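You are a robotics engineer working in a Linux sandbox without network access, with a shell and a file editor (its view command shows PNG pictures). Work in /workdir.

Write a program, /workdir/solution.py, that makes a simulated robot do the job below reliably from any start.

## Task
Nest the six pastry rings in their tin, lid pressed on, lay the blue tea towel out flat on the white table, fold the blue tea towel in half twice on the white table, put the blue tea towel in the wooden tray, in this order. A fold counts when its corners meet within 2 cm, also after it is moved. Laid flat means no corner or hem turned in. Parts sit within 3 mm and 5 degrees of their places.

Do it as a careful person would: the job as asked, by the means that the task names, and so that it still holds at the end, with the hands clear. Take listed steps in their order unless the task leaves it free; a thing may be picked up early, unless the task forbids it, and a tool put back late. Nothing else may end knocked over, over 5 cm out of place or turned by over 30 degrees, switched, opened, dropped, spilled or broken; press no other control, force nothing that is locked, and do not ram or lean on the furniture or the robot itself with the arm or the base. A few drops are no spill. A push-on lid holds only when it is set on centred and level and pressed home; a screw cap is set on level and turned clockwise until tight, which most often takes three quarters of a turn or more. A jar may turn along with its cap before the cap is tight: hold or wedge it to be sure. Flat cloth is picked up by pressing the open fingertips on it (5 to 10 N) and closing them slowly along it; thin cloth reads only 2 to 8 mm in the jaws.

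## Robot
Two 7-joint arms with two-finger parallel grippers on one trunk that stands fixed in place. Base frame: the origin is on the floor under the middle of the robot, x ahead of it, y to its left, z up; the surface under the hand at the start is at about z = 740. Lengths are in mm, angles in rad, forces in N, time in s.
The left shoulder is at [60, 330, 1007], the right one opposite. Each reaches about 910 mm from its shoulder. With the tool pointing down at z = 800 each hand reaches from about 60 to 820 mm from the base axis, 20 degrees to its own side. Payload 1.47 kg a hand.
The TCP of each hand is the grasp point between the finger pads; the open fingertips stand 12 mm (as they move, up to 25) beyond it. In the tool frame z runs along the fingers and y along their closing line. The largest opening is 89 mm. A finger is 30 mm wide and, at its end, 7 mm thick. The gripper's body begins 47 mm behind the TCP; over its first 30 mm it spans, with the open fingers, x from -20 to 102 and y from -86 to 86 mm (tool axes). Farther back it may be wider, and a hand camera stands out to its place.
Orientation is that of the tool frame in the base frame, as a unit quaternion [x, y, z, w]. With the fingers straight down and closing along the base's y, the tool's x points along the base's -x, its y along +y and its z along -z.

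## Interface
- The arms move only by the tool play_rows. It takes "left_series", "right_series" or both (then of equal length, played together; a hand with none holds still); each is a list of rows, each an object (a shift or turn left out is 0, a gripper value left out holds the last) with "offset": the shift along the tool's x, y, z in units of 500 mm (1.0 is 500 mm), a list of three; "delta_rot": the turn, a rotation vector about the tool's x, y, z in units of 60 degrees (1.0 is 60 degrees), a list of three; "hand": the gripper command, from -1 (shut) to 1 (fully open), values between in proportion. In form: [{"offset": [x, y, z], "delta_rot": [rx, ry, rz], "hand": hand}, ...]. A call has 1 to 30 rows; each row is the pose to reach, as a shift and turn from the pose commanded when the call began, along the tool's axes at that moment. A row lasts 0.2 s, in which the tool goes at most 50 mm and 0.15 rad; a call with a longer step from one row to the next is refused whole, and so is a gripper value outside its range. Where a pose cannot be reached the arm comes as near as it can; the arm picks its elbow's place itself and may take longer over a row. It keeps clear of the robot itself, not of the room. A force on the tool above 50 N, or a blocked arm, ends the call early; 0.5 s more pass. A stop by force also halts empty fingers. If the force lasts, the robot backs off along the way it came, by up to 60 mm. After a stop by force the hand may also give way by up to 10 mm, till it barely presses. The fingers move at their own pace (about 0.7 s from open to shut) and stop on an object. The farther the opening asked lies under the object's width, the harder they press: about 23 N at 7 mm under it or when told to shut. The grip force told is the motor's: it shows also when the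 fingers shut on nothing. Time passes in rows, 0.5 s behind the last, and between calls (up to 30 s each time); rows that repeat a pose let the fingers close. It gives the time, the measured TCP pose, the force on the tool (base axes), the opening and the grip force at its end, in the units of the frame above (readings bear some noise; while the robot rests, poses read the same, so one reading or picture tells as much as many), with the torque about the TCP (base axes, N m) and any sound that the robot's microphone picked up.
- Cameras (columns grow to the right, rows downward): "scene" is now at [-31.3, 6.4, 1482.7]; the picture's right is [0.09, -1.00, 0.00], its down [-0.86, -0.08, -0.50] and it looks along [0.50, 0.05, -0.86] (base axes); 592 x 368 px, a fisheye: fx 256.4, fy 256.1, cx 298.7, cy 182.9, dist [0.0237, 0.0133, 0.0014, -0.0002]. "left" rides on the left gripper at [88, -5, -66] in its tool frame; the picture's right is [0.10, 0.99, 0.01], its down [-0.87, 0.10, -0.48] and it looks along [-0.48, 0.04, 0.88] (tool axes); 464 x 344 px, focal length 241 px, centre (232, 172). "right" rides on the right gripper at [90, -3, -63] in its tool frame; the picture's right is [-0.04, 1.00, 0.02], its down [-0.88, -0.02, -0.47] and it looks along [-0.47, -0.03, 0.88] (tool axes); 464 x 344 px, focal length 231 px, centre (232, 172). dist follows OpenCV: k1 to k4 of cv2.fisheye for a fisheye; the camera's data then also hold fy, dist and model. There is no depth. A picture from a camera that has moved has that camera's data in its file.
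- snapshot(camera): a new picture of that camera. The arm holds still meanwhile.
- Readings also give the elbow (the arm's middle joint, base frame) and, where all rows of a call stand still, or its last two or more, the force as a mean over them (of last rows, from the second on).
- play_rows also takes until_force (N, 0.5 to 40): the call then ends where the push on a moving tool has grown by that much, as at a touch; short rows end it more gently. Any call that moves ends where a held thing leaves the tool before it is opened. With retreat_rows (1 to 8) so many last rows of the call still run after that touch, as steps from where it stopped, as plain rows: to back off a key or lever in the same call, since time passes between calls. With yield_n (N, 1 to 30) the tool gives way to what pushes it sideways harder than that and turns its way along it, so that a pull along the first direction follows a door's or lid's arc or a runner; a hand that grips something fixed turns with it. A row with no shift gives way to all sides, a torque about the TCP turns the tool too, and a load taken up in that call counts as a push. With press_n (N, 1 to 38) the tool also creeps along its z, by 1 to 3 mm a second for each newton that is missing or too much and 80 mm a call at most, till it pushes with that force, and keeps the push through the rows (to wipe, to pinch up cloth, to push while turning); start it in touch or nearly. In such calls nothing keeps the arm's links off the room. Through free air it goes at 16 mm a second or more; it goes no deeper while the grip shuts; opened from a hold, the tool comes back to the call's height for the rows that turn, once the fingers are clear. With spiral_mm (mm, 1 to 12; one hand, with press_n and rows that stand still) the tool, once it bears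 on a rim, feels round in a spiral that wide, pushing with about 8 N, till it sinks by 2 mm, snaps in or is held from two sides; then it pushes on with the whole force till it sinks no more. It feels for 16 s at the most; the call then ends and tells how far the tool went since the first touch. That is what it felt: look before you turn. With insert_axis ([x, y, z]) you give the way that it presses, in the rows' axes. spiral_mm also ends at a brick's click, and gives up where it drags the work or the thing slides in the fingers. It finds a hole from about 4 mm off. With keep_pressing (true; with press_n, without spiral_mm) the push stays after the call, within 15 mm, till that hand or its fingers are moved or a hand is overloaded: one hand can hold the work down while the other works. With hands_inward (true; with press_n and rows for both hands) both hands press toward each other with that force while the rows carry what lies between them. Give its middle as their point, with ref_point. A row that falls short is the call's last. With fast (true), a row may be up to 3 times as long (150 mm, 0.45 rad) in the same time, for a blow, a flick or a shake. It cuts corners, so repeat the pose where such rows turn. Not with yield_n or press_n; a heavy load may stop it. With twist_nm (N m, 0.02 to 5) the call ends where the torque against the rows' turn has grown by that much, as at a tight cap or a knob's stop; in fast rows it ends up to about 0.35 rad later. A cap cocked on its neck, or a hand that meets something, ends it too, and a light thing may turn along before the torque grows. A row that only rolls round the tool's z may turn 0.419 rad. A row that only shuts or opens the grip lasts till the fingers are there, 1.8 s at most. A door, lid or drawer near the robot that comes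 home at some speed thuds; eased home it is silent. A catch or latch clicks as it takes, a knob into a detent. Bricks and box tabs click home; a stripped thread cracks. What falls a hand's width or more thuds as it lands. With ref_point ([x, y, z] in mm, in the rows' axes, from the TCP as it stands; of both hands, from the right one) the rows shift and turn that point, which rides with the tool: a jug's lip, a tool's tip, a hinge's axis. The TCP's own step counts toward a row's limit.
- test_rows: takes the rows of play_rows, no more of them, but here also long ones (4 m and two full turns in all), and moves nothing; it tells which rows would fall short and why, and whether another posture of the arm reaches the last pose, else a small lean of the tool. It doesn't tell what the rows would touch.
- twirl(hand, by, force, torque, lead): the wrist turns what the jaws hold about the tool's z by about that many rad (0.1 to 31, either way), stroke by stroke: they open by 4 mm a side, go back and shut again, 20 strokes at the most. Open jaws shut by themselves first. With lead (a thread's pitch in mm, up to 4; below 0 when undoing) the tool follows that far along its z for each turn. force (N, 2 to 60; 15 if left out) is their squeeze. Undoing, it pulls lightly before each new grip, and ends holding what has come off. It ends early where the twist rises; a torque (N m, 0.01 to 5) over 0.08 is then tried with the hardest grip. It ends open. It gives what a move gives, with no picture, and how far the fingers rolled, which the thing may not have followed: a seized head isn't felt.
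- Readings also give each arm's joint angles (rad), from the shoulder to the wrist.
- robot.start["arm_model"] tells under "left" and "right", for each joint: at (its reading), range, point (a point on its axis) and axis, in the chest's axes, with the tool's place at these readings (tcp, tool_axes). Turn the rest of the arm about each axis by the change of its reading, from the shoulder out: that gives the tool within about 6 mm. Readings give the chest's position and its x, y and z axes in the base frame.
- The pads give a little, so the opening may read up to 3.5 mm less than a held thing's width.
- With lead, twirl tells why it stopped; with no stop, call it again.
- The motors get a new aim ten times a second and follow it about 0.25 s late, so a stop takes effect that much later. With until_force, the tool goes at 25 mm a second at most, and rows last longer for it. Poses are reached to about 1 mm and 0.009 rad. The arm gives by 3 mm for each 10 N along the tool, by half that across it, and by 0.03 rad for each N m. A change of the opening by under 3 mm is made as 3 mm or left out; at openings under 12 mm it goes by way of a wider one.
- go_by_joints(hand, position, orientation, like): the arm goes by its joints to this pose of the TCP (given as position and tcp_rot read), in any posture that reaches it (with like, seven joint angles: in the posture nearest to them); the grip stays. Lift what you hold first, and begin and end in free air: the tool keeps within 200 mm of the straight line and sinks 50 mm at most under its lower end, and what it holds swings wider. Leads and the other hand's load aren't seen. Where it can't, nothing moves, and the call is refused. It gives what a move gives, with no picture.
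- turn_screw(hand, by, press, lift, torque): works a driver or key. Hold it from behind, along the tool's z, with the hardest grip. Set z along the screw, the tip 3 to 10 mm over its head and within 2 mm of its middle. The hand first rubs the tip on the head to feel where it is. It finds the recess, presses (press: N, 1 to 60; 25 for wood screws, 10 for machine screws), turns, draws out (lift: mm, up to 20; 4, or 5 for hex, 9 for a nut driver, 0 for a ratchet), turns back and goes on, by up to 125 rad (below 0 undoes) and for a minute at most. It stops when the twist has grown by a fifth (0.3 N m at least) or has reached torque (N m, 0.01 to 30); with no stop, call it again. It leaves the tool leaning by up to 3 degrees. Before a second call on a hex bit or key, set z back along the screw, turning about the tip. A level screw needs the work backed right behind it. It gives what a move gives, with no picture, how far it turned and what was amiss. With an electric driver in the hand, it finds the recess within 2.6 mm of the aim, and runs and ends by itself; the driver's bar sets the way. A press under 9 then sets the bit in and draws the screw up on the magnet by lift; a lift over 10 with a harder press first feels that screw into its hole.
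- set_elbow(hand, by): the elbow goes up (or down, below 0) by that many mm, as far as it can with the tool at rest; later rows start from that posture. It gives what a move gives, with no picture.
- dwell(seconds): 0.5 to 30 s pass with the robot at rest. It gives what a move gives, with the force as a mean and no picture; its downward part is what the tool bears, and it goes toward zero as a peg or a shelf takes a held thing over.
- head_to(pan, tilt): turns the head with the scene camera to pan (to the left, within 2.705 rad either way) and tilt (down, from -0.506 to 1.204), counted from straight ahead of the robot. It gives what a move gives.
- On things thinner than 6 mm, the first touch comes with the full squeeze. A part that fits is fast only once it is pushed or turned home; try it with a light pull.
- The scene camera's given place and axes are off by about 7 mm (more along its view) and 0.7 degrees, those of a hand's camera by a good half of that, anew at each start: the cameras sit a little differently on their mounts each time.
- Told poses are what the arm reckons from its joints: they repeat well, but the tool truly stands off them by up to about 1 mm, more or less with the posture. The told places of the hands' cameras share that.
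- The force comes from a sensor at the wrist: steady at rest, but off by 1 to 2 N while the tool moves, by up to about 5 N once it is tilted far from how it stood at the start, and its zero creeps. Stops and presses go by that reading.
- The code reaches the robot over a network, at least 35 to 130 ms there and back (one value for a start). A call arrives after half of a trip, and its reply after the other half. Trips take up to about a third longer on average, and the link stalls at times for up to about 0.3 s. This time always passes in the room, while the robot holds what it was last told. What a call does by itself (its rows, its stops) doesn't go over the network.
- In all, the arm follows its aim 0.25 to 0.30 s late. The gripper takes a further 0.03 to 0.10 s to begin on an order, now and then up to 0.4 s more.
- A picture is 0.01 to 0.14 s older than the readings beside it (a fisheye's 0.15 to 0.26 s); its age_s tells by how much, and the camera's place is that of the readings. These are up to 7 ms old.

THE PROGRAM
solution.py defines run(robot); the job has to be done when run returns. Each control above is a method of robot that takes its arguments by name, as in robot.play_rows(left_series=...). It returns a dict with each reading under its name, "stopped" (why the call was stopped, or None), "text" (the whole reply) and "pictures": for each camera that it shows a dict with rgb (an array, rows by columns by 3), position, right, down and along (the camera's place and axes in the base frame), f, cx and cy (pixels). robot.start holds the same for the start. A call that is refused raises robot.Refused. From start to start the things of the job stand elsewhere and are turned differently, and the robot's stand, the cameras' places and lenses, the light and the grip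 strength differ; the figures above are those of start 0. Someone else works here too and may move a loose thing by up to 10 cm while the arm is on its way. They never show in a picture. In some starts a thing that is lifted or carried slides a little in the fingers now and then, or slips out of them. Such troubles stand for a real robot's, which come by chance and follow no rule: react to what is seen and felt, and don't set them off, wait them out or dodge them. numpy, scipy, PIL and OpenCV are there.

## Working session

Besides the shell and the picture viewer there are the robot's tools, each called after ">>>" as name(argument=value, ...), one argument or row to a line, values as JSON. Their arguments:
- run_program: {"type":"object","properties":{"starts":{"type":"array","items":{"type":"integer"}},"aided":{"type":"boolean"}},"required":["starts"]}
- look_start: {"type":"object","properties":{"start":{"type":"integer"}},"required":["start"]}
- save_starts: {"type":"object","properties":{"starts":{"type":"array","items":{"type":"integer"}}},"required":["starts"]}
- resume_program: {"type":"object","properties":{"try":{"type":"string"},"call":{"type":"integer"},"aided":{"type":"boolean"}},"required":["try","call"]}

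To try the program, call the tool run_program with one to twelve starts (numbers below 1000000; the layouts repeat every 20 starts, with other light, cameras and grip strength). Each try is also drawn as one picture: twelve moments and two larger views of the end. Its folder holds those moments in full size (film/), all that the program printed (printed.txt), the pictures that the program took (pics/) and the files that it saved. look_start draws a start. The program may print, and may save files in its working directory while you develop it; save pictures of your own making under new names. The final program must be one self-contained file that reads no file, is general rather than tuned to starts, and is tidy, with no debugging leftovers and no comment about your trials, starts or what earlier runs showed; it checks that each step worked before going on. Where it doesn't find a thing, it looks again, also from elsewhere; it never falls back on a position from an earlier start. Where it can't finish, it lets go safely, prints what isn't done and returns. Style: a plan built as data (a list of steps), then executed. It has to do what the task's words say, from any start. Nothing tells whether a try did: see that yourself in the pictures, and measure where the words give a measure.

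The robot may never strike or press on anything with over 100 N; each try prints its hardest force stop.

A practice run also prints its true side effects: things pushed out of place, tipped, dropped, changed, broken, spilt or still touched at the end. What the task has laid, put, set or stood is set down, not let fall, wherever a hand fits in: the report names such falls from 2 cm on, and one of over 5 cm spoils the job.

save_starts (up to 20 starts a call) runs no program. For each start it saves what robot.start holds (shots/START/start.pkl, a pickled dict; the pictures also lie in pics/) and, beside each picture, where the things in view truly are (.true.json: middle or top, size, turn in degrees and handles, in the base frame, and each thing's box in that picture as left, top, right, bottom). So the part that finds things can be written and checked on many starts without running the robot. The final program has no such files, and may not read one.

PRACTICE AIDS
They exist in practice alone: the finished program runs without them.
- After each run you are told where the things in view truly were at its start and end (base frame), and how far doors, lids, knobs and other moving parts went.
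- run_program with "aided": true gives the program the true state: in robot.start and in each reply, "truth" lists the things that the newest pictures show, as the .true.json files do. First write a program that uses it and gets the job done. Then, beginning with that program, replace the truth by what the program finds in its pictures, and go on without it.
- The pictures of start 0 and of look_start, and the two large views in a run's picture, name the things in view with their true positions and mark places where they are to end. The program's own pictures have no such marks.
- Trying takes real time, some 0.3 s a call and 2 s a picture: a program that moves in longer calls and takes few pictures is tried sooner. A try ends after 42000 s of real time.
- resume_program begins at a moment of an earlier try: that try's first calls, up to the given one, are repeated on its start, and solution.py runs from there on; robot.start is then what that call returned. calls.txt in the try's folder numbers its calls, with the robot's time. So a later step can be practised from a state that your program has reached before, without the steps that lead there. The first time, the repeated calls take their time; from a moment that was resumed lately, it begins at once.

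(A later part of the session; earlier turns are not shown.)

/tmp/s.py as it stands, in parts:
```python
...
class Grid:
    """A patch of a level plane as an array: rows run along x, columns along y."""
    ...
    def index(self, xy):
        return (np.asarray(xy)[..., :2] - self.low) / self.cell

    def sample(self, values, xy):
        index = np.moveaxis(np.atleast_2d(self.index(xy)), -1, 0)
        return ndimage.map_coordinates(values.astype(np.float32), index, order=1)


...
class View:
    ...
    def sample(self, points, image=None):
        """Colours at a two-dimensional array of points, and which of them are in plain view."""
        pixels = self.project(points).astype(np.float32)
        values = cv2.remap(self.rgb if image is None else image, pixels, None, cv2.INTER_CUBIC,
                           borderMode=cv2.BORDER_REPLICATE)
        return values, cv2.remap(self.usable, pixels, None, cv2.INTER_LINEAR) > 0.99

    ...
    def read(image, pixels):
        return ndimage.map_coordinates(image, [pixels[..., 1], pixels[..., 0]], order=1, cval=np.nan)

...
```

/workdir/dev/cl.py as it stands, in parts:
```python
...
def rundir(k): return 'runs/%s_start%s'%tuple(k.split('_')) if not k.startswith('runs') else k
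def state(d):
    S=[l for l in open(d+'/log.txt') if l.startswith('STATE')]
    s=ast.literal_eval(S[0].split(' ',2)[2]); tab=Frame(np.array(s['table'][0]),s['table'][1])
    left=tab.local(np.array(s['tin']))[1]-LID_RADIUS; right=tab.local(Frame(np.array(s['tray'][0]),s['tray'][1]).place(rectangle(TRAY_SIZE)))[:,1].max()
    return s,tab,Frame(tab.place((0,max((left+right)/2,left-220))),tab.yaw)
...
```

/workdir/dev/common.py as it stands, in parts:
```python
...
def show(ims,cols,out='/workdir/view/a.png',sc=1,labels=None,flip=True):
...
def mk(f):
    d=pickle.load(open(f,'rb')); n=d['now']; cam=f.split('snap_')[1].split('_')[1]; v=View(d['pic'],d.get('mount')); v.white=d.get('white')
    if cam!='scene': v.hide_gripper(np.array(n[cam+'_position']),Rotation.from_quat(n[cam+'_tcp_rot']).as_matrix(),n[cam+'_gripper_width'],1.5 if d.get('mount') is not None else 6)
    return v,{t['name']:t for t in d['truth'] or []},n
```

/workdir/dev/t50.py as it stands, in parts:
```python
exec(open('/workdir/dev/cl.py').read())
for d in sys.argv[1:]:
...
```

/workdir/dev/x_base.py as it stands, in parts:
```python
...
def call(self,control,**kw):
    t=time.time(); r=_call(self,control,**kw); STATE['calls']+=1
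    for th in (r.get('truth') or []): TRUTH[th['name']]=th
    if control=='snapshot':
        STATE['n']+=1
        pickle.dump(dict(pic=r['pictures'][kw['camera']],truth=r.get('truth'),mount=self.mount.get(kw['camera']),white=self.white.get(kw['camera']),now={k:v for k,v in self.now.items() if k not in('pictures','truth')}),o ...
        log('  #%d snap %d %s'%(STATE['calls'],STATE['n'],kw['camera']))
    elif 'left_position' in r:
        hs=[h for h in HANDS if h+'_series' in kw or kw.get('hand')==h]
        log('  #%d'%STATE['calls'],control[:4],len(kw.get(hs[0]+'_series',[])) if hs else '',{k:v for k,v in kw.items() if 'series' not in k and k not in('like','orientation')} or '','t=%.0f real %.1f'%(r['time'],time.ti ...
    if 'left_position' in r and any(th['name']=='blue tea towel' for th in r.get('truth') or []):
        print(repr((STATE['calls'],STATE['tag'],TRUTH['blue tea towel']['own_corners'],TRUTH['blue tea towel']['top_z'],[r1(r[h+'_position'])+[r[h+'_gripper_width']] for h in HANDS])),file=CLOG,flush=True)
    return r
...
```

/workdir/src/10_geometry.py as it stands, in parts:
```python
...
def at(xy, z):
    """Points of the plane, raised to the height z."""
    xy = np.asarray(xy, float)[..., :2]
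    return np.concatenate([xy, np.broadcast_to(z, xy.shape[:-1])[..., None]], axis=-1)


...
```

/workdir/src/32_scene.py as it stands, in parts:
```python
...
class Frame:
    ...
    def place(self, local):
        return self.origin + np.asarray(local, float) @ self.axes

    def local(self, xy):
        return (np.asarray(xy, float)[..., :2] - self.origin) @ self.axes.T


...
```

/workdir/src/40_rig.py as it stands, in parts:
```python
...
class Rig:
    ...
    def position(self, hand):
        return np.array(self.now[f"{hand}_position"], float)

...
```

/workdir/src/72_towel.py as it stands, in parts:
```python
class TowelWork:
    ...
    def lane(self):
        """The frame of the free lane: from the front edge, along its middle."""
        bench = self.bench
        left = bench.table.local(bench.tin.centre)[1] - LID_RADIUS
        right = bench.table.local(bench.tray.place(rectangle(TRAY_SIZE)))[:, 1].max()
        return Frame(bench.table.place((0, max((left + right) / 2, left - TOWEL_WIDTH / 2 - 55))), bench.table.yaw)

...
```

```bash
cd /workdir && python3 dev/cl.py 102_120:715:780 102_129:490:560 102_124:530:596
```

```text
102_120
715 fold_ag (97,-103|9) (95,-93|15) (100,-96|17) (99,-83|16) g21
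718 press (97,-104|8) (93,-97|7) (98,-100|9) (97,-92|8) g12
719 press (98,-103|0) (94,-97|1) (99,-100|2) (98,-92|3) g11
720 press (97,-104|7) (95,-96|11) (100,-99|13) (99,-91|11) g13
731 slide (-21,-94|-1) (-24,-85|5) (-20,-91|8) (-19,-82|7) g14
732 slide (-22,-95|-2) (-26,-85|4) (-21,-91|7) (-20,-83|6) g14
755 clasp (-24,-85|-26) (-33,-73|-16) (-34,-81|-8) (-30,-74|-6) g24
756 put_awa (-23,-87|-26) (-32,-74|-16) (-34,-82|-7) (-31,-76|-5) g24
759 clasp (-23,-53|9) (-27,-46|14) (-31,-61|43) (-27,-58|40) g35
760 clasp (-22,-56|8) (-28,-58|14) (-27,-75|41) (-22,-72|42) g38
761 put_awa (-22,-42|10) (-27,-45|16) (-27,-61|44) (-22,-59|45) g39
762 put_awa (153,-44|220) (148,-45|226) (148,-62|254) (153,-60|256) g39
763 put_awa (244,-78|47) (238,-81|53) (239,-97|80) (244,-95|81) g38
765 put_awa (223,-80|23) (218,-82|29) (218,-99|57) (224,-97|58) g39
766 put_awa (221,-87|21) (220,-85|33) (220,-103|57) (224,-102|56) g39
767 put_awa (217,-87|6) (212,-93|17) (208,-119|24) (215,-114|25) g37
770 press (213,-86|6) (209,-95|17) (205,-119|8) (209,-119|10) g33
771 press (215,-86|7) (209,-96|8) (207,-120|6) (212,-122|7) g36
772 press (214,-87|8) (211,-96|15) (205,-120|10) (211,-119|13) g34
102_129
490 fold_ag (100,-122|1) (85,-115|5) (93,-118|6) (87,-115|6) g16
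495 press (100,-122|0) (86,-115|1) (91,-117|2) (87,-115|3) g15
496 press (100,-123|1) (85,-115|4) (92,-118|5) (87,-116|5) g16
509 slide (-13,-41|-7) (-29,-35|-2) (-23,-38|0) (-27,-36|0) g17
510 slide (-13,-42|-8) (-29,-35|-7) (-22,-39|-3) (-26,-36|-4) g17
537 clasp (-14,-35|-13) (-32,-30|-11) (-26,-34|-7) (-29,-31|-8) g19
538 put_awa (-12,-38|-13) (-31,-32|-11) (-25,-37|-7) (-28,-34|-8) g19
541 clasp (-6,-11|20) (-27,-9|41) (-18,-15|45) (-25,-14|46) g32
542 clasp (-4,-13|19) (-28,-20|37) (-19,-23|43) (-23,-22|45) g33
543 put_awa (-5,0|23) (-29,-7|39) (-20,-10|46) (-24,-10|48) g33
544 put_awa (166,-2|231) (140,-8|244) (147,-11|252) (143,-11|253) g33
545 put_awa (258,-84|57) (232,-91|70) (240,-94|78) (236,-93|79) g32
547 put_awa (239,-86|35) (213,-93|48) (220,-97|55) (216,-95|57) g33
548 put_awa (241,-97|30) (216,-102|46) (223,-108|50) (220,-108|51) g31
549 put_awa (235,-119|7) (209,-118|12) (218,-123|15) (214,-121|17) g26
552 press (235,-114|7) (207,-118|8) (215,-123|10) (212,-122|11) g28
553 press (236,-114|6) (208,-117|7) (215,-122|8) (212,-122|10) g28
102_124
530 fold_ag (66,-152|1) (64,-143|5) (68,-151|8) (69,-148|9) g10
532 press (66,-152|1) (64,-143|3) (68,-152|7) (69,-149|9) g10
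533 press (68,-150|1) (65,-143|2) (69,-151|3) (70,-149|5) g9
534 press (67,-151|1) (65,-143|2) (68,-152|6) (69,-150|8) g10
544 slide (-17,-130|-11) (-25,-122|1) (-20,-131|5) (-18,-129|8) g19
545 slide (-16,-130|-12) (-26,-123|-1) (-20,-132|4) (-17,-133|8) g20
571 clasp (-26,-122|-13) (-32,-115|-4) (-28,-125|2) (-25,-126|6) g19
572 put_awa (-21,-127|-14) (-31,-120|-3) (-25,-131|3) (-22,-132|7) g21
575 clasp (-20,-105|19) (-20,-99|39) (-12,-107|50) (-9,-109|52) g35
576 clasp (-21,-107|19) (-14,-114|33) (-6,-117|45) (-3,-117|49) g36
577 put_awa (-21,-94|22) (-14,-101|36) (-6,-105|47) (-3,-105|51) g35
578 put_awa (158,-94|230) (165,-101|243) (173,-105|254) (177,-105|258) g35
579 put_awa (243,-92|55) (250,-99|69) (259,-102|81) (263,-102|84) g36
582 put_awa (226,-93|34) (233,-100|48) (241,-104|60) (245,-105|63) g36
584 put_awa (225,-104|28) (230,-107|45) (239,-118|53) (241,-119|54) g34
585 put_awa (218,-122|7) (217,-119|16) (228,-133|21) (231,-133|24) g23
588 press (217,-123|7) (216,-119|14) (227,-133|17) (229,-134|19) g19
589 press (219,-123|7) (217,-119|8) (228,-132|8) (230,-133|10) g18
590 press (217,-124|7) (216,-119|9) (227,-134|13) (230,-134|16) g21
```

```bash
cd /workdir && python3 dev/cl.py 102_122:296:385 102_118:312:342 102_121:315:324; python3 dev/rl.py 102_123 348 362; grep -B1 -A1 "force" runs/102_start123/calls.txt | tail -5 | cut -c1-400
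```

```text
102_122
296 fold_ag (-19,-172|-23) (-18,-174|-25) (-22,155|-10) (-23,158|-7) 
301 clasp (-19,-172|-23) (-18,-174|-25) (-16,130|39) (-14,130|45) 
302 clasp (-21,-163|-30) (-19,-167|-32) (-13,141|39) (-9,142|44) 
303 scoop (-18,-163|-31) (-16,-167|-33) (-13,141|39) (-9,142|44) 
304 scoop (-16,-163|-31) (-14,-166|-33) (-12,141|39) (-9,142|44) 
306 fold_ag (127,-119|46) (124,-118|39) (119,-94|372) (121,-87|376) 
307 fold_ag (139,-118|46) (136,-117|38) (129,-95|372) (130,-88|376) 
308 fold_ag (105,-122|8) (99,-119|10) (324,-95|161) (325,-88|166) 
311 fold_ag (87,-120|7) (82,-117|9) (218,-130|147) (220,-124|151) 
314 fold_ag (87,-120|7) (81,-117|9) (121,-115|84) (121,-108|89) g90
315 fold_ag (82,-120|7) (77,-115|9) (99,-112|52) (98,-106|57) g54
316 fold_ag (82,-120|6) (77,-115|9) (93,-102|42) (94,-100|43) g43
317 fold_ag (81,-120|0) (76,-115|5) (76,-116|11) (78,-113|14) g15
321 press (82,-120|0) (77,-114|1) (76,-116|2) (77,-113|3) g8
322 press (82,-120|0) (76,-115|4) (76,-116|11) (78,-113|14) g15
335 slide (-20,-86|-2) (-27,-81|-1) (-28,-83|6) (-26,-80|9) g13
336 slide (-21,-86|-3) (-28,-82|-2) (-29,-83|4) (-27,-81|7) g12
361 clasp (-23,-83|-8) (-30,-80|-7) (-34,-79|-1) (-33,-75|1) g15
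362 put_awa (-24,-84|-8) (-31,-80|-8) (-34,-80|-2) (-35,-76|1) g16
365 clasp (-21,-62|35) (-28,-57|38) (-26,-54|45) (-27,-52|45) g15
366 clasp (-18,-67|34) (-28,-65|35) (-26,-68|42) (-25,-67|42) g11
367 put_awa (-19,-55|37) (-28,-53|37) (-26,-56|44) (-26,-55|45) g10
368 put_awa (155,-56|245) (146,-56|245) (147,-59|252) (147,-57|253) g11
369 put_awa (246,-97|70) (237,-97|70) (238,-100|77) (239,-97|77) g10
372 put_awa (226,-99|48) (218,-98|48) (219,-101|55) (219,-100|55) g9
373 put_awa (226,-106|43) (221,-102|47) (224,-101|55) (226,-99|57) g15
374 put_awa (216,-125|6) (211,-123|9) (211,-124|17) (213,-124|18) g12
378 press (217,-125|6) (212,-122|7) (212,-125|9) (213,-124|10) g6
379 press (216,-125|6) (210,-122|10) (211,-124|17) (213,-124|18) g12
102_118
312 fold_ag (-23,-175|-6) (-14,-165|-3) (-21,155|-14) (-24,159|-12) 
317 clasp (-23,-175|-7) (-14,-165|-3) (-16,132|22) (-16,142|45) 
318 clasp (-27,-160|-26) (-13,-152|-24) (-5,138|27) (-6,151|48) 
319 scoop (-25,-160|-28) (-14,-152|-24) (-5,138|27) (-5,150|48) 
321 scoop (-23,-159|-29) (-15,-152|-24) (-5,138|27) (-5,150|49) 
324 fold_ag (91,-139|56) (122,-115|45) (121,-87|362) (121,-88|385) 
325 fold_ag (101,-145|57) (130,-114|44) (130,-88|362) (130,-88|385) 
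326 fold_ag (108,-155|1) (92,-111|1) (327,-87|154) (326,-87|177) 
329 fold_ag (103,-156|1) (89,-109|1) (225,-124|135) (225,-124|158) 
332 fold_ag (103,-156|1) (89,-109|1) (129,-135|72) (120,-136|94) 
333 fold_ag (101,-156|1) (87,-109|1) (107,-137|40) (95,-138|61) g67
335 fold_ag (101,-156|1) (87,-109|1) (100,-135|31) (89,-135|51) g56
336 fold_ag (101,-156|1) (84,-108|1) (89,-138|2) (73,-139|1) g50
340 press (101,-156|1) (84,-108|1) (89,-140|3) (74,-144|1) g50
341 press (102,-155|0) (81,-113|1) (91,-139|0) (75,-144|1) g47
342 press (102,-156|1) (80,-111|1) (90,-140|1) (75,-145|1) g50
102_121
316 sheet (94,-159|18) (89,-172|4) (93,164|6) (89,169|10) 
320 slide (-20,-170|15) (-21,-183|-6) (-24,149|-1) (-27,156|2) 
321 slide (5,-177|4) (-29,-183|-15) (-26,145|-8) (-29,152|-6) 
#348 play 6 l[501,60,872] f[0,0,0] o0.0 r[271,49,873] f[0,0,0] o0.0  
#349 play 7 r[273,28,788] f[-1,0,0] o88.8  
#350 play 7 r[273,29,755] f[-2,0,0] o88.8  
#351 play 11 r[276,-21,788] f[-1,0,-1] o88.8  
#352 play 8 r[273,24,777] f[-1,0,0] o2.5  
< clasp (., right, [268.5, 47.5], 1) -> [271.6, 47.7] (0.00, 2.50)
#353 play 5 l[491,47,775] f[0,0,0] o45.9  
#354 set_ 0 l[490,47,775] f[0,0,0] o45.9  
#355 play 14 l[479,35,775] f[1,1,7] o2.8  
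#356 play 1 l[479,36,793] f[0,-1,0] o2.5  
< scoop (., {left:Tip([501.1, 61.1] to-132 a1.57)}, 1.50, 46, 1.50) -> None (2.50, 2.50)
#357 play 30 l[435,7,1107] f[0,0,-1] o2.5 r[425,-199,1108] f[0,0,-1] o2.5  
#358 play 1 l[425,7,1108] f[0,-1,0] o2.5 r[439,-198,1109] f[0,0,0] o2.5  
#359 play 28 l[618,19,897] f[0,0,0] o2.5 r[634,-186,900] f[-1,0,0] o2.5  
< lying_end (.) -> Frame([392.5, -224.4] -1.9) TOWEL [[633, -172, 917], [414, -229, 750], [404, -224, 753], [6
#362 play 9 l[526,-15,882] f[0,0,0] o2.5 r[531,-224,885] f[0,0,0] o2.5  
```

```bash
cd /workdir && python3 dev/rl.py 102_123 362 372; grep -h "^  #36[5-9]" runs/102_start123/log.txt | cut -c1-250; ls runs/102_start123/ | grep -v snap; python3 dev/rl.py 102_121 318 322; grep -h -B3 "^STUCK" runs/102_start126/log.txt | cut -c1-220 | head -10; grep -h -B2 -A2 "N\b.*stop\|force of\|exceed" runs/102_start129/log.txt | cut -c1-220 | head -8; grep -n "\[.*[ -][3-9][0-9]\.[0-9]\], [0-9.]*)" runs/102_start129/log.txt | cut -c1-200 | head
```

```text
#362 play 9 l[526,-15,882] f[0,0,0] o2.5 r[531,-224,885] f[0,0,0] o2.5  
< lying_end (.) -> Frame([394.6, -227.6] 1.0) TOWEL [[531, -209, 902], [405, -230, 750], [396, -224, 753], [53
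#365 play 11 l[427,-13,821] f[0,0,-1] o2.8 r[443,-221,822] f[0,0,-1] o2.5  
#366 play 5 l[403,-7,780] f[1,0,2] o2.8 r[424,-221,796] f[0,1,-2] o2.5  
STUCK stopped in row 5 (left hand): the force on the tool passed its limit at 85 N (the readings are from afte
#367 play 1 l[402,-7,777] f[1,0,2] o50.7 r[424,-221,796] f[-1,0,-1] o50.1  
#368 play 24 l[249,478,1080] f[0,0,0] o88.8 r[251,-480,1081] f[0,0,0] o88.8  
#369 go_b 0 l[248,478,1079] f[0,0,0] o88.8  
#370 go_b 0 r[252,-480,1081] f[-1,0,0] o88.8  
#371 play 13 l[480,37,941] f[0,0,-1] o88.8 r[501,-229,941] f[0,-1,0] o88.8  
#372 go_b 0 l[481,38,941] f[0,0,0] o88.8  
  #365 play 11  t=626 real 27.7    ('l', [427.4, -12.9, 821.1], [-0.1, 0.1, -0.6], 2.8) ('r', [443.3, -220.7, 822.0], [0.2, 0.3, -1.3], 2.5)
  #366 play 5  t=627 real 15.6 ol passed its limit at 85 N (the readings are from after the stop); th   ('l', [402.7, -6.6, 779.5], [0.6, 0.5, 1.7], 2.8) ('r', [423.8, -220.9, 795.6], [0.0, 0.7, -1.5], 2.5)
  #367 play 1  t=629 real 10.5    ('l', [401.9, -6.7, 777.4], [0.6, -0.2, 2.1], 50.7) ('r', [424.4, -220.8, 796.2], [-0.6, 0.0, -1.2], 50.1)
  #368 play 24  t=634 real 8.7    ('l', [248.8, 478.1, 1079.5], [0.2, -0.1, -0.1], 88.8) ('r', [251.4, -480.3, 1081.1], [-0.2, -0.4, -0.1], 88.8)
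  #369 go_b 0 {'hand': 'left', 'position': [248.8, 478.1, 1079.5]} t=637 real 2.9    ('l', [248.5, 478.2, 1079.3], [-0.1, -0.3, -0.3], 88.8)
calls.txt
corners.txt
film
film.png
log.txt
pics
printed.txt
solution.py
< sheet (., 1, 20) -> (Sheet([[284, -192], [517, -208], [549, 120], [314, 146]] blunt[7, 2, 3, 3] sides[233, 3
  ! clearance 16 slack 295
#319 play 6 l[394,104,778] f[0,0,0] o40.3 r[369,-164,779] f[0,0,1] o39.6  
  ! clearance 16 slack 308
#320 play 19 l[277,101,774] f[1,0,4] o40.3 r[256,-166,774] f[1,1,5] o40.0  
  ! clearance 14 slack 386
#321 play 2 l[275,102,832] f[0,0,0] o40.3 r[254,-167,832] f[0,0,1] o39.6  
< slide (., Frame([416.8, -33.4] -5.1), Frame([300.0, -34.9] -4.5), -35) -> None (40.30, 39.60)
#322 play 5 l[410,101,938] f[0,0,0] o88.8 r[390,-165,939] f[0,0,0] o88.4  
< take_tip (., left, Tip([505.5, -195.0] to-5 a1.63), 1) -> None TOWEL [[622, 16, 747], [585, -114, 738], [689, -348, 861], [548, -197, 756]] open 0.37
< take_next_corner (., left) -> True TOWEL [[622, 16, 747], [585, -114, 738], [689, -348, 861], [548, -197, 756]] open 0.37
  #222 play 7  t=391 real 19.4 stopped in row 7 (right hand): the held thing left the tool; th   ('l', [480.6, -45.6, 871.0], [-0.2, -0.3, 0.3], 2.4)
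STUCK stopped in row 7 (right hand): the held thing left the tool; the commanded pose is now the measured one
--
  #349 snap 76 right
  ! clearance 16 slack 59
  #350 play 8  t=670 real 3.0 ol passed its limit at 50 N (the readings are from after the stop); th   ('l', [579.5, -64.4, 794.2], [-1.1, -1.2, 0.3], 39.9) ('r', [551.7, -333.9, 790.8], [-1.0, -0.5, 4.3], 40.2)
STUCK stopped in row 8 (right hand): the force on the tool passed its limit at 50 N (the readings are from after the stop); the commanded pose is now the measured one
--
  #358 play 14  t=627 real 3.3    ('l', [710.4, 8.2, 797.7], [-0.2, -0.3, 0.8], 0.0) ('r', [290.4, -237.1, 793.6], [-0.2, -0.1, -0.4], 0.0)
  #359 play 7  t=629 real 5.7    ('l', [730.6, 28.5, 780.7], [0.0, -0.1, -0.3], 0.0) ('r', [266.8, -257.7, 780.3], [-0.3, -0.4, -0.5], 0.0)
  #360 play 12 {'press_n': 6} t=630 real 6.9 ol passed its limit at 56 N (the readings are from after the stop); th   ('l', [733.1, 28.2, 774.8], [-0.4, 0.3, 1.5], 0.0) ('r', [269.8, -256.6, 773.1], [-0.6, -0.4, 1.5], 0.
  #361 play 3  t=631 real 3.9    ('l', [731.3, 29.2, 835.0], [-0.5, 0.0, 0.4], 0.0) ('r', [266.2, -258.3, 833.6], [-0.2, -0.2, -0.7], 0.0)
< press (., {left:Tip([746.4, 38.5] to-139 a1.57), right:Tip([254.7, -268.5] to42 a1.57)}) -> None (0.00, 0.00)
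733:< gather (., {left:([522.8, 57.8], 1.48), right:([500.2, -241.0], -1.66)}, 46) -> None (2.30, 2.30)
798:< clasp (., right, [231.7, 78.2], 1) -> [237.4, 77.7] (0.00, 2.80)
```

```bash
cd /workdir && cat dev/t46.py; grep -h "#36[34] snap\|#35[2-7] snap" runs/102_start123/log.txt runs/102_start129/log.txt; python3 dev/t46.py 102_123:92:99:left; grep -h "^  #36[0]" runs/102_start129/log.txt | cut -c1-150;  sed -n 360,361p runs/102_start129/calls.txt | cut -c1-300; sed -n 366,367p runs/102_start123/calls.txt | cut -c1-300; ls runs/102_start123/film runs/102_start123/pics | tail -30 | paste -sd' ' | cut -c1-400; cat dev/pm.py
```

```text
import pickle,glob,sys,numpy as np
if len(sys.argv)==1:
    s=pickle.load(open('shots/0/start.pkl','rb'))
    for h in ('left','right'): print(h,s['arm_model'][h])
for a in sys.argv[1:]:
    r,n0,n1,h=a.split(':')
    for n in range(int(n0),int(n1),2):
        f=glob.glob('runs/%s_start%s/snap_%03d*'%(*r.split('_'),n))[0]; d=pickle.load(open(f,'rb'))['now']
        print(f.split('snap_')[1][:-4],np.round(d[h+'_position']),np.round(d[h+'_joint angles'],1),np.round(d[h+'_elbow']))
  #363 snap 96 left
  #364 snap 97 right
  #356 snap 81 left
  #357 snap 82 right
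092_left_sheet [483.  37. 941.] [ 0.2  0.1  0.4  2.1  0.4  0.8 -1.2] [ 123.  302. 1296.]
094_left_lying_end [618.  19. 897.] [0.3 0.6 0.2 1.5 0.1 0.9 2. ] [ 248.  267. 1229.]
096_left_lying_end [526. -15. 882.] [0.3 0.4 0.3 1.9 0.2 0.8 2. ] [ 203.  268. 1260.]
098_left_sheet [481.  38. 941.] [ 0.8  0.1 -0.3  2.1  0.4  0.8 -1.3] [ 116.  294. 1297.]
  #360 play 12 {'press_n': 6} t=630 real 6.9 ol passed its limit at 56 N (the readings are from after the stop); th   ('l', [733.1, 28.2, 774.8], [-0.
360 630.0 s play_rows
361 631.4 s play_rows
366 627.3 s play_rows
367 628.7 s play_rows
540_left.json 540_left.png 542_left.json 542_left.png 550_scene.json 550_scene.png 558_left.json 558_left.png 559_right.json 559_right.png 570_left.json 570_left.png 571_right.json 571_right.png 573_left.json 573_left.png 574_right.json 574_right.png 580_left.json 580_left.png 581_right.json 581_right.png 591_left.json 591_left.png 592_right.json 592_right.png 594_left.json 594_left.png 595_right.
import sys, cv2, numpy as np, pickle
# usage: pm.py out scale cols pkl-files...
out,sc,cols=sys.argv[1],float(sys.argv[2]),int(sys.argv[3])
ims=[]
for f in sys.argv[4:]:
    im=pickle.load(open(f,'rb'))['pic']['rgb'][:,:,::-1]; im=cv2.resize(im,None,fx=sc,fy=sc,interpolation=cv2.INTER_CUBIC if sc>1 else cv2.INTER_AREA)
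    cv2.putText(im,f.split('/')[-1][5:-4],(4,14),0,0.45,(0,255,255),1); ims.append(im)
H=max(i.shape[0] for i in ims);W=max(i.shape[1] for i in ims)
ims=[cv2.copyMakeBorder(i,0,H-i.shape[0],0,W-i.shape[1],0) for i in ims]
while len(ims)%cols: ims.append(np.zeros_like(ims[0]))
cv2.imwrite(out,np.vstack([np.hstack(ims[j:j+cols]) for j in range(0,len(ims),cols)]))
```

```bash
cd /workdir; python3 dev/cl.py 102_123:362:372; python3 dev/pm.py view/a.png 0.8 3 runs/102_start123/snap_09[468]_* ; grep -h "^(36[4-8]," runs/102_start123/corners.txt | cut -c1-260
```

```text
102_123
362 fold_ag (95,-129|1) (86,-122|4) (220,-125|147) (222,-116|153) 
365 fold_ag (95,-129|1) (86,-122|4) (129,-117|83) (127,-107|89) g96
366 fold_ag (88,-122|1) (80,-117|4) (109,-116|56) (107,-106|62) g65
367  (83,-113|1) (75,-107|5) (92,-96|39) (90,-93|42) g46
368  (78,-105|1) (71,-101|3) (72,-104|14) (71,-103|16) g16
(365, 'fold_again', [[436.0, -206.0, 838.0], [405.0, -230.0, 750.0], [396.0, -224.0, 753.0], [438.0, -216.0, 832.0]], 838.0, [[427.4, -12.9, 821.1, 2.8], [443.3, -220.7, 822.0, 2.5]])
(366, 'fold_again', [[416.0, -207.0, 811.0], [398.0, -224.0, 750.0], [390.0, -219.0, 753.0], [418.0, -216.0, 805.0]], 811.0, [[402.7, -6.6, 779.5, 2.8], [423.8, -220.9, 795.6, 2.5]])
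(367, '', [[398.0, -195.0, 791.0], [392.0, -215.0, 750.0], [384.0, -210.0, 754.0], [400.0, -198.0, 788.0]], 791.0, [[401.9, -6.7, 777.4, 50.7], [424.4, -220.8, 796.2, 50.1]])
(368, '', [[380.0, -206.0, 765.0], [387.0, -208.0, 750.0], [379.0, -204.0, 752.0], [381.0, -207.0, 763.0]], 775.0, [[248.8, 478.1, 1079.5, 88.8], [251.4, -480.3, 1081.1, 88.8]])
```

View /workdir/view/a.png

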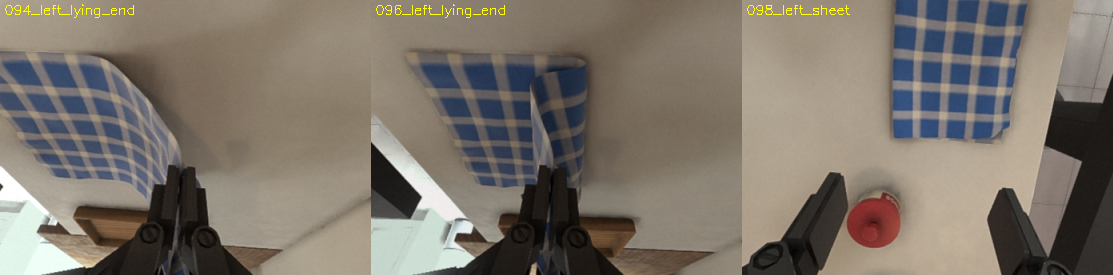

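```bash
cd /workdir && cat > dev/t51.py <<'E'
# raw close-ups of true corners: t51.py run_start:snap ...
exec(open('/workdir/dev/cl.py').read())
ims=[];lab=[]
for a in sys.argv[1:]:
    k,n=a.split(':'); d=rundir(k); s,tab,lane=state(d)
    V=[mk(glob.glob(d+'/snap_%03d*'%m)[0]) for m in (int(n)-1,int(n))]
    c=np.array(V[1][1]['blue tea towel']['own_corners']); l=lane.local(c); q=np.argsort(l[:,0]); near=q[:2][np.argsort(l[q[:2],1])]; far=q[2:][np.argsort(l[q[2:],1])]
    for nm,i,v in (('NL',near[1],V[0][0]),('FL',far[1],V[0][0]),('FR',far[0],V[1][0]),('NR',near[0],V[1][0])):
        G=Grid((-45,-45),(45,45),0.55); mid=lane.local(c[i])+20*np.sign(l.mean(0)-l[i])
        im=np.ascontiguousarray(v.sample(at(lane.place(mid+G.xy),s['z']+1))[0]*1.2,np.float32)
        p=v.position+(c[i]-v.position)*(s['z']+1-v.position[2])/(c[i,2]-v.position[2]); p=G.index(lane.local(p)-mid).round().astype(int); cv2.circle(im,(int(p[1]),int(p[0])),2,(255,0,0),1)
        ims.append(im); lab.append('%s %s z%d'%(k[4:],nm,c[i,2]-s['z']))
show(ims,8,labels=lab)
E
python3 dev/t51.py 102_119:71 102_120:80 102_126:102 102_127:79 102_129:88 102_129:105 100_113:77 100_112:113
```

```text
(no output)
```

View /workdir/view/a.png

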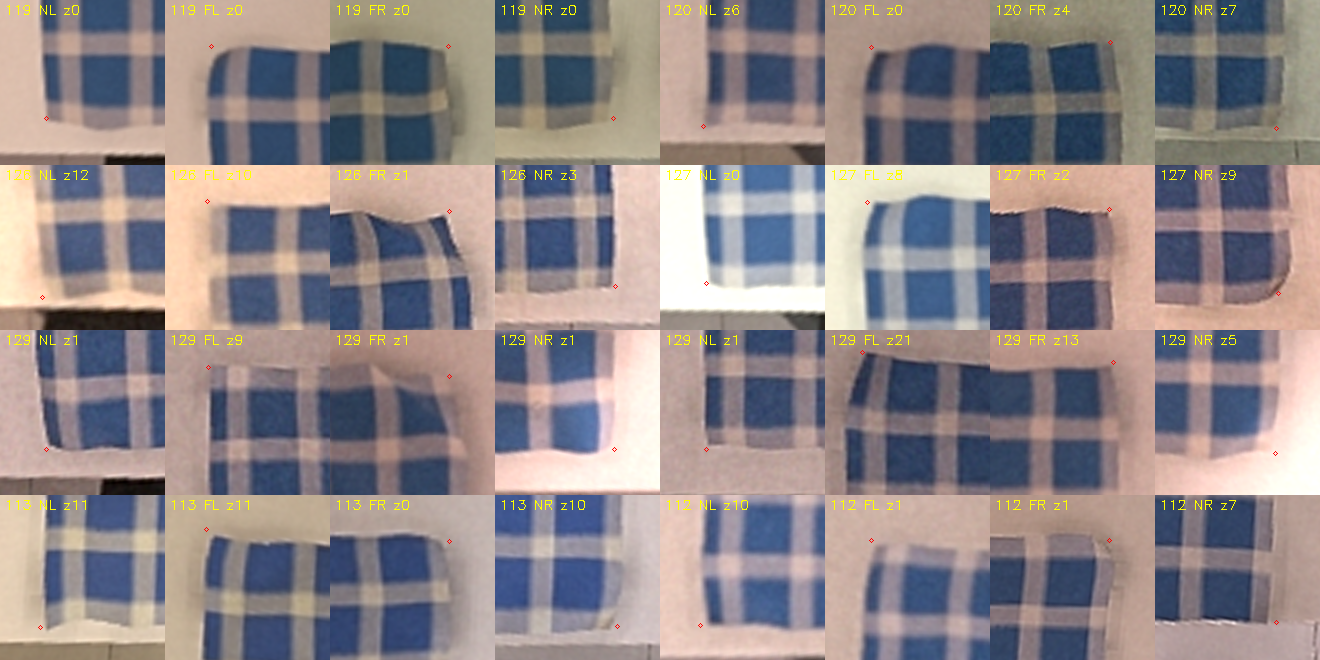

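```bash
cd /workdir && sed -n '/def put_away/,/def check_put/p' src_bak083/72_towel.py; sed -n '/def put_away/,/def check_put/p' src_bak075/72_towel.py; python3 dev/t36.py runs/075_* runs/083_* 2>&1 | cut -c1-150; for d in runs/07[6-9]_* runs/08[0-24-9]_* runs/09*; do echo "== $d"; tail -4 $d/printed.txt | cut -c1-130; done 2>/dev/null | head -120
```

```text
    def put_away(self):
        """Take the folded towel by its four loose corners, so that they stay together, and trail it into the tray."""
        bench, hands, lane = self.bench, self.hands, self.lane
        bench.find_tray()
        loose = self.slide_to_edge(2, next(across for across in range(-10, 500, 10) if distance(
            lane.place((-20, across - TOWEL_LENGTH / 4 - 100)), SHOULDER["right"]) > LEAST_REACH))[0]
        bench.park("left")
        hands.carry({"right": hands.spot("right", loose, 100, lane.yaw - np.pi)})
        hands.clasp("right", lane.place((-FINGER_WIDTH / 2 - 4, lane.local(loose)[1])), lane.axes[1], lane.yaw - np.pi)
        start = Frame(loose, lane.yaw + np.pi / 2)
        tray = Frame(bench.tray.origin, bench.tray.yaw + np.pi * (distance(bench.tray.origin, SHOULDER["right"]) < 470))
        goal = Frame(tray.place((14 - TOWEL_LENGTH / 4, 8 + TOWEL_WIDTH / 4)), tray.yaw)
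        slant = 0.76

        def held(corner, floor, back, height, lean, hanging):
            """A pose over the towel's diagonal; the more it hangs, the more the jaws are turned to hang it straight."""
            facing = Frame(corner.place((37, -8)) + back * heading(corner.yaw - slant), corner.yaw - hanging * slant)
            return hands.spot("right", facing.origin, floor + height, facing.yaw - 1.5 * np.pi, (lean, hanging * slant) @ facing.axes)

        rise = ((25, 45, 0.4, 0.2), (90, 90, 0.2, 0.6), (200, 180, 0, 1), (250, 235, 0, 1), (250, 320, 0, 1))
        hands.carry({"right": [held(start, 0, *stage) for stage in rise]}, step=20)
        hands.carry({"right": [held(goal, TRAY_FLOOR, *stage) for stage in rise[::-1]]}, step=20)
        hands.carry({"right": held(goal, TRAY_FLOOR, 0, 20, 0.5, 0)}, step=10, hold=1)
        hands.release(["right"], 30)
        self.rig.shift(["right"], -25 * goal.axes[0], 30, opening=70)
        hands.carry({"right": held(goal, TRAY_FLOOR, 20, 110, 0, 0)})
        hands.press({"right": Tip(goal.origin, unit((1, -1) @ goal.axes), np.pi / 2)}, floor=TRAY_FLOOR + 4)

    def check_put_away(self):
    def put_away(self):
        """Take the folded towel by the middle of its crease, swing it round and draw it over the tray's side."""
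        bench, hands = self.bench, self.hands
        bench.find_tray()
        _, right, left, _ = self.sheet(2)[0].corners
        bench.park("left")
        tray, start = bench.tray, Frame((left + right) / 2, bearing(left - right) - np.pi / 2)
        hands.scoop({"right": Tip(start.origin, -start.axes[0], np.pi)}, 1, 56, 4.0)

        def held(middle, yaw, height, lean):
            return hands.spot("right", middle + 45 * heading(yaw), height, yaw - np.pi / 2, lean * heading(yaw))

        inward = tray.yaw - np.pi / 2
        swing = [held(middle, yaw, 95, 0.2) for middle, yaw in
                 zip(np.linspace(start.place((-95, 0)), tray.place((0, 215)), 6), np.linspace(start.yaw, inward, 6))]
        draw = [held(tray.place((0, across)), inward, height, lean)
                for across, height, lean in ((125, 91, 0.2), (75, 76, 0.2), (30, 56, 0.3), (0, 24, 0.4))]
        hands.carry({"right": swing + draw}, step=10)
        hands.release(["right"], 30)
        self.rig.shift(["right"], z=35, opening=60)

    def check_put_away(self):
075_start48 83 call #303 gaps 12 -1 14 grip 88.80, 2.90) [[-122, 79, 10], [-111, 82, 1], [-111, 82, 2], [-122, 79, 9]] < fit_sheet (array(407, 2), 0.0
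075_start52 92 call #346 gaps 13 -1 22 grip 88.90, 2.90) [[-103, 80, 5], [-87, 97, 3], [-99, 97, 1], [-100, 80, 7]] < fit_sheet (array(392, 2), -0.17)
075_start55 125 call #445 gaps 6 -1 13 grip 88.80, 3.20) [[-123, 69, 0], [-125, 58, 7], [-126, 58, 3], [-120, 61, 2]] < fit_sheet (array(401, 2), 0.36
075_start61 110 call #403 gaps 21 -1 39 grip 88.70, 2.90) [[-124, 76, 8], [-114, 88, 9], [-122, 86, 1], [-114, 51, 18]] < fit_sheet (array(406, 2), -0
083_start64 99 call #389 gaps 15 15 18 grip 88.50, 4.20) [[-115, 86, 7], [-104, 86, 1], [-100, 96, 4], [-116, 90, 7]] < fit_sheet (array(395, 2), 0.12
083_start66 134 call #493 gaps 21 21 16 grip 88.40, 4.10) [[-124, 86, 8], [-114, 76, 1], [-113, 86, 2], [-121, 85, 3]] < fit_sheet (array(388, 2), 0.1
083_start69 96 call #359 gaps 17 19 13 grip 88.40, 6.40) [[116, -82, 10], [112, -75, 1], [108, -81, 1], [117, -87, 1]] < fit_sheet (array(391, 2), -0.
083_start70 147 call #569 gaps 30 29 28 grip 88.30, 4.30) [[108, -73, 3], [101, -86, 4], [108, -88, 1], [92, -64, 3]] < fit_sheet (array(389, 2), -0.1
083_start74 100 call #415 gaps 14 13 12 grip 88.70, 6.00) [[-115, 88, 1], [-120, 89, 4], [-123, 92, 1], [-111, 91, 1]] < fit_sheet (array(403, 2), 0.0
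083_start76 89 call #340 gaps 16 16 13 grip 88.60, 4.70) [[-121, 87, 4], [-114, 80, 1], [-108, 89, 1], [-121, 89, 3]] < fit_sheet (array(405, 2), 0.11
083_start79 88 call #327 gaps 14 19 23 grip 89.00, 4.80) [[116, -79, 2], [96, -81, 2], [99, -79, 1], [118, -72, 2]] < fit_sheet (array(369, 2), -0.01)
083_start79 159 call #586 gaps 23 21 22 grip 88.30, 4.80) [[115, -79, 8], [113, -63, 1], [104, -83, 1], [114, -79, 1]] < fit_sheet (array(387, 2), -0.
083_start81 92 call #340 gaps 16 18 12 grip 88.80, 5.20) [[115, -89, 8], [113, -82, 1], [107, -91, 2], [117, -92, 7]] < fit_sheet (array(427, 2), -0.0
083_start81 176 call #638 gaps 27 26 282 grip 88.80, 3.60) [[107, -82, 1], [109, -84, 8], [81, -100, 14], [-44, 151, 35]] < fit_sheet (array(470, 2), 
== runs/076_start8
tray 55 40 #40 s14 97,-284,18 98,-267,12 102,-259,10 99,-286,16 
gaps 10:18 20:27 21:10 30:3 31:18 32:27 top 23
tray 0 20 #46 s16 96,-291,19 97,-267,12 102,-259,10 99,-287,18 
gaps 10:25 20:33 21:9 30:5 31:20 32:29 top 23
== runs/077_start8
crease 82 #18 s6 94,-104,14 96,-104,5 84,-99,1 98,-104,12 
gaps 10:9 20:17 21:13 30:4 31:7 32:18 top 25
tray put #37 s12 100,-275,20 99,-253,24 105,-246,32 100,-264,27 
gaps 10:22 20:31 21:12 30:13 31:11 32:19 top 34
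== runs/078_start8
before clasp #19 s7 -24,-124,9 -20,-123,-2 -27,-119,-12 -20,-124,7 
gaps 10:11 20:21 21:12 30:4 31:9 32:20 top 23
STUCK the robot refused: row 1 steps farther than a row can; nothing moved
stuck #22 s8 -24,-124,9 -20,-123,-2 -27,-119,-12 -20,-124,7 
== runs/079_start8
STUCK the towel does not lie squarely folded
stuck #18 s8 -25,25,8 -21,26,-3 -27,29,-12 -21,25,7 
== runs/080_start8
clasped #28 s10 -8,40,54 -10,43,41 -23,45,41 -4,41,50 4.9
gaps 10:13 20:20 21:13 30:5 31:11 32:21 top 54
tray put #55 s17 352,-406,17 351,-406,12 345,-422,6 350,-405,15 
gaps 10:5 20:20 21:18 30:2 31:3 32:19 top 35 [236. 175. 236. 161.] 12.105316000880071
== runs/081_start1
[('smallest pastry ring', [318.0, -37.0, 762.0], 0), ('very small pastry ring', [487.0, 220.0, 766.0], 0), ('small pastry ring', [
== runs/082_start63
[('smallest pastry ring', [644.0, 36.0, 753.0], 0), ('very small pastry ring', [360.0, 212.0, 753.0], 180), ('small pastry ring', 
== runs/084_start8
clasped #28 s10 -9,41,51 -12,43,37 -25,48,38 -6,42,47 6.5
gaps 10:14 20:21 21:13 30:5 31:11 32:21 top 51
tray put #57 s17 342,-250,6 319,-252,16 320,-239,13 335,-252,8 
gaps 10:25 20:25 21:13 30:7 31:17 32:20 top 50 [240. 182. 234. 145.] 14.036878629435023
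== runs/085_start8
clasped #30 s11 43,35,60 41,42,40 27,38,48 44,36,55 5.3
gaps 10:21 20:20 21:16 30:5 31:16 32:18 top 60
tray put #57 s18 350,-357,19 347,-360,11 349,-372,6 350,-355,18 
gaps 10:9 20:19 21:13 30:2 31:9 32:20 top 53 [236. 167. 230. 169.] 16.680278225416767
== runs/086_start66
clasped #25 s9 -10,-113,53 8,-113,35 -4,-107,41 -9,-113,50 4.1
gaps 10:25 20:14 21:14 30:3 31:22 32:11 top 52
tray put #52 s16 89,-274,16 97,-281,9 99,-275,10 91,-274,11 
gaps 10:12 20:11 21:6 30:5 31:10 32:8 top 52 [225. 150. 235. 181.] 9.124795690261776
== runs/087_start66
gaps 74 53 90 36 71 27 top 51
[229. 137. 203. 160.] 21.13431039307077
trayput #26 s13 165,-247,39 129,-202,2 152,-289,9 161,-263,9 
gaps 68 53 90 34 69 28 top 56
== runs/088_start66
shut #28 s11 70,-128,68 76,-111,22 77,-119,57 67,-127,61 5.1
gaps 49 16 35 7 43 13 top 67
STUCK an arm did not get to its place
stuck #38 s12 70,-129,69 76,-112,21 78,-120,57 68,-127,62 4.4
== runs/089_start66
clasped call 18 [ 310.29633523 -240.84290718]
== runs/090_start66
clasped call 20 [ 310.53584923 -241.89536651]
STUCK an arm did not get to its place
stuck #31 s7 288,-233,348 282,-225,327 294,-223,338 292,-225,349 4.1
== runs/091_start66
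clasped #25 s9 -9,-113,55 6,-113,31 -2,-108,43 -7,-113,51 4.4
gaps 10:28 20:14 21:14 30:4 31:23 32:10 top 54
tray put #52 s16 85,-269,14 95,-278,7 96,-269,9 87,-268,8 
gaps 10:15 20:12 21:9 30:6 31:12 32:9 top 44 [222. 144. 233. 189.] 23.354524205296944
== runs/092_start66
clasped #25 s9 -11,-111,53 8,-112,37 -4,-107,41 -8,-112,50 4.1
gaps 10:24 20:14 21:13 30:4 31:20 32:11 top 52
tray put #52 s16 97,-269,16 101,-277,9 104,-270,10 98,-267,11 
gaps 10:11 20:9 21:7 30:5 31:10 32:6 top 53 [210. 135. 212. 184.] 37.153870142682074
== runs/093_start66
trayput #49 s13 102,-268,15 111,-277,7 110,-268,9 104,-267,9 
gaps 15 9 9 6 12 6 top 23 open 0.26 [236. 170. 234. 181.] 10 [[-98.0, -93.0], [138.0, -78.0], [124.0, 91.0], [-110.0, 87.0]]
trayput #55 s15 102,-267,15 112,-277,7 110,-268,9 104,-266,9 
gaps 15 9 9 6 13 6 top 23 open 0.26 [228. 175. 236. 179.] 7 [[-99.0, -94.0], [128.0, -83.0], [126.0, 91.0], [-110.0, 85.0]]
== runs/094_start66
trayput #65 s21 114,-279,18 113,-288,10 119,-277,11 117,-274,12 
gaps 12 8 12 8 14 3 top 50 open 0.24 [231. 144. 217. 187.] 11
trayput #72 s24 116,-267,18 117,-275,10 121,-265,11 120,-260,12 
gaps 11 9 11 9 15 4 top 50 open 0.25 [229. 152. 226. 182.] 10
== runs/095_start66
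clasped #25 s9 -44,-104,-19 -13,-100,-7 -29,-102,-20 -35,-100,-21 11.2
gaps 10:33 20:15 21:20 30:10 31:26 32:6 top 37
tray put #52 s16 95,-300,7 308,-328,36 241,-216,34 284,-232,73 
gaps 10:216 20:170 21:130 30:210 31:105 32:59 top 92 [184. 198. 256. 201.] 29.29552744073117
== runs/096_start66
before #2 s2 75,-115,7 96,-119,3 85,-112,4 78,-116,3 0.0
gaps 21 10 12 5 18 8 top 28 open 0.26
STUCK the fingers did not get over the tray's wall
stuck #23 s11 -30,4,5 -9,-1,3 -19,6,3 -26,2,2 
== runs/097_start66
back #67 s19 109,-246,35 107,-260,8 111,-254,13 111,-251,10 
gaps 30 23 8 25 10 4 top 47 open 0.23
tray [ 219. -350.] -83.0 found [ 216. -336.] 7
home [ 215. -347.] 7
== runs/098_start66
back #70 s19 118,-254,15 108,-276,11 120,-266,10 116,-259,7 
gaps 24 13 15 9 18 9 top 26 open 0.23
tray [ 225. -350.] -82.0 found [ 215. -347.] 7
home [ 215. -347.] 7
== runs/099_start66
back #70 s19 108,-271,15 108,-283,9 114,-277,9 109,-272,8 
gaps 13 10 7 7 11 7 top 30 open 0.25
tray [ 224. -349.] -83.0 found [ 215. -347.] 7
home [ 215. -347.] 7
```

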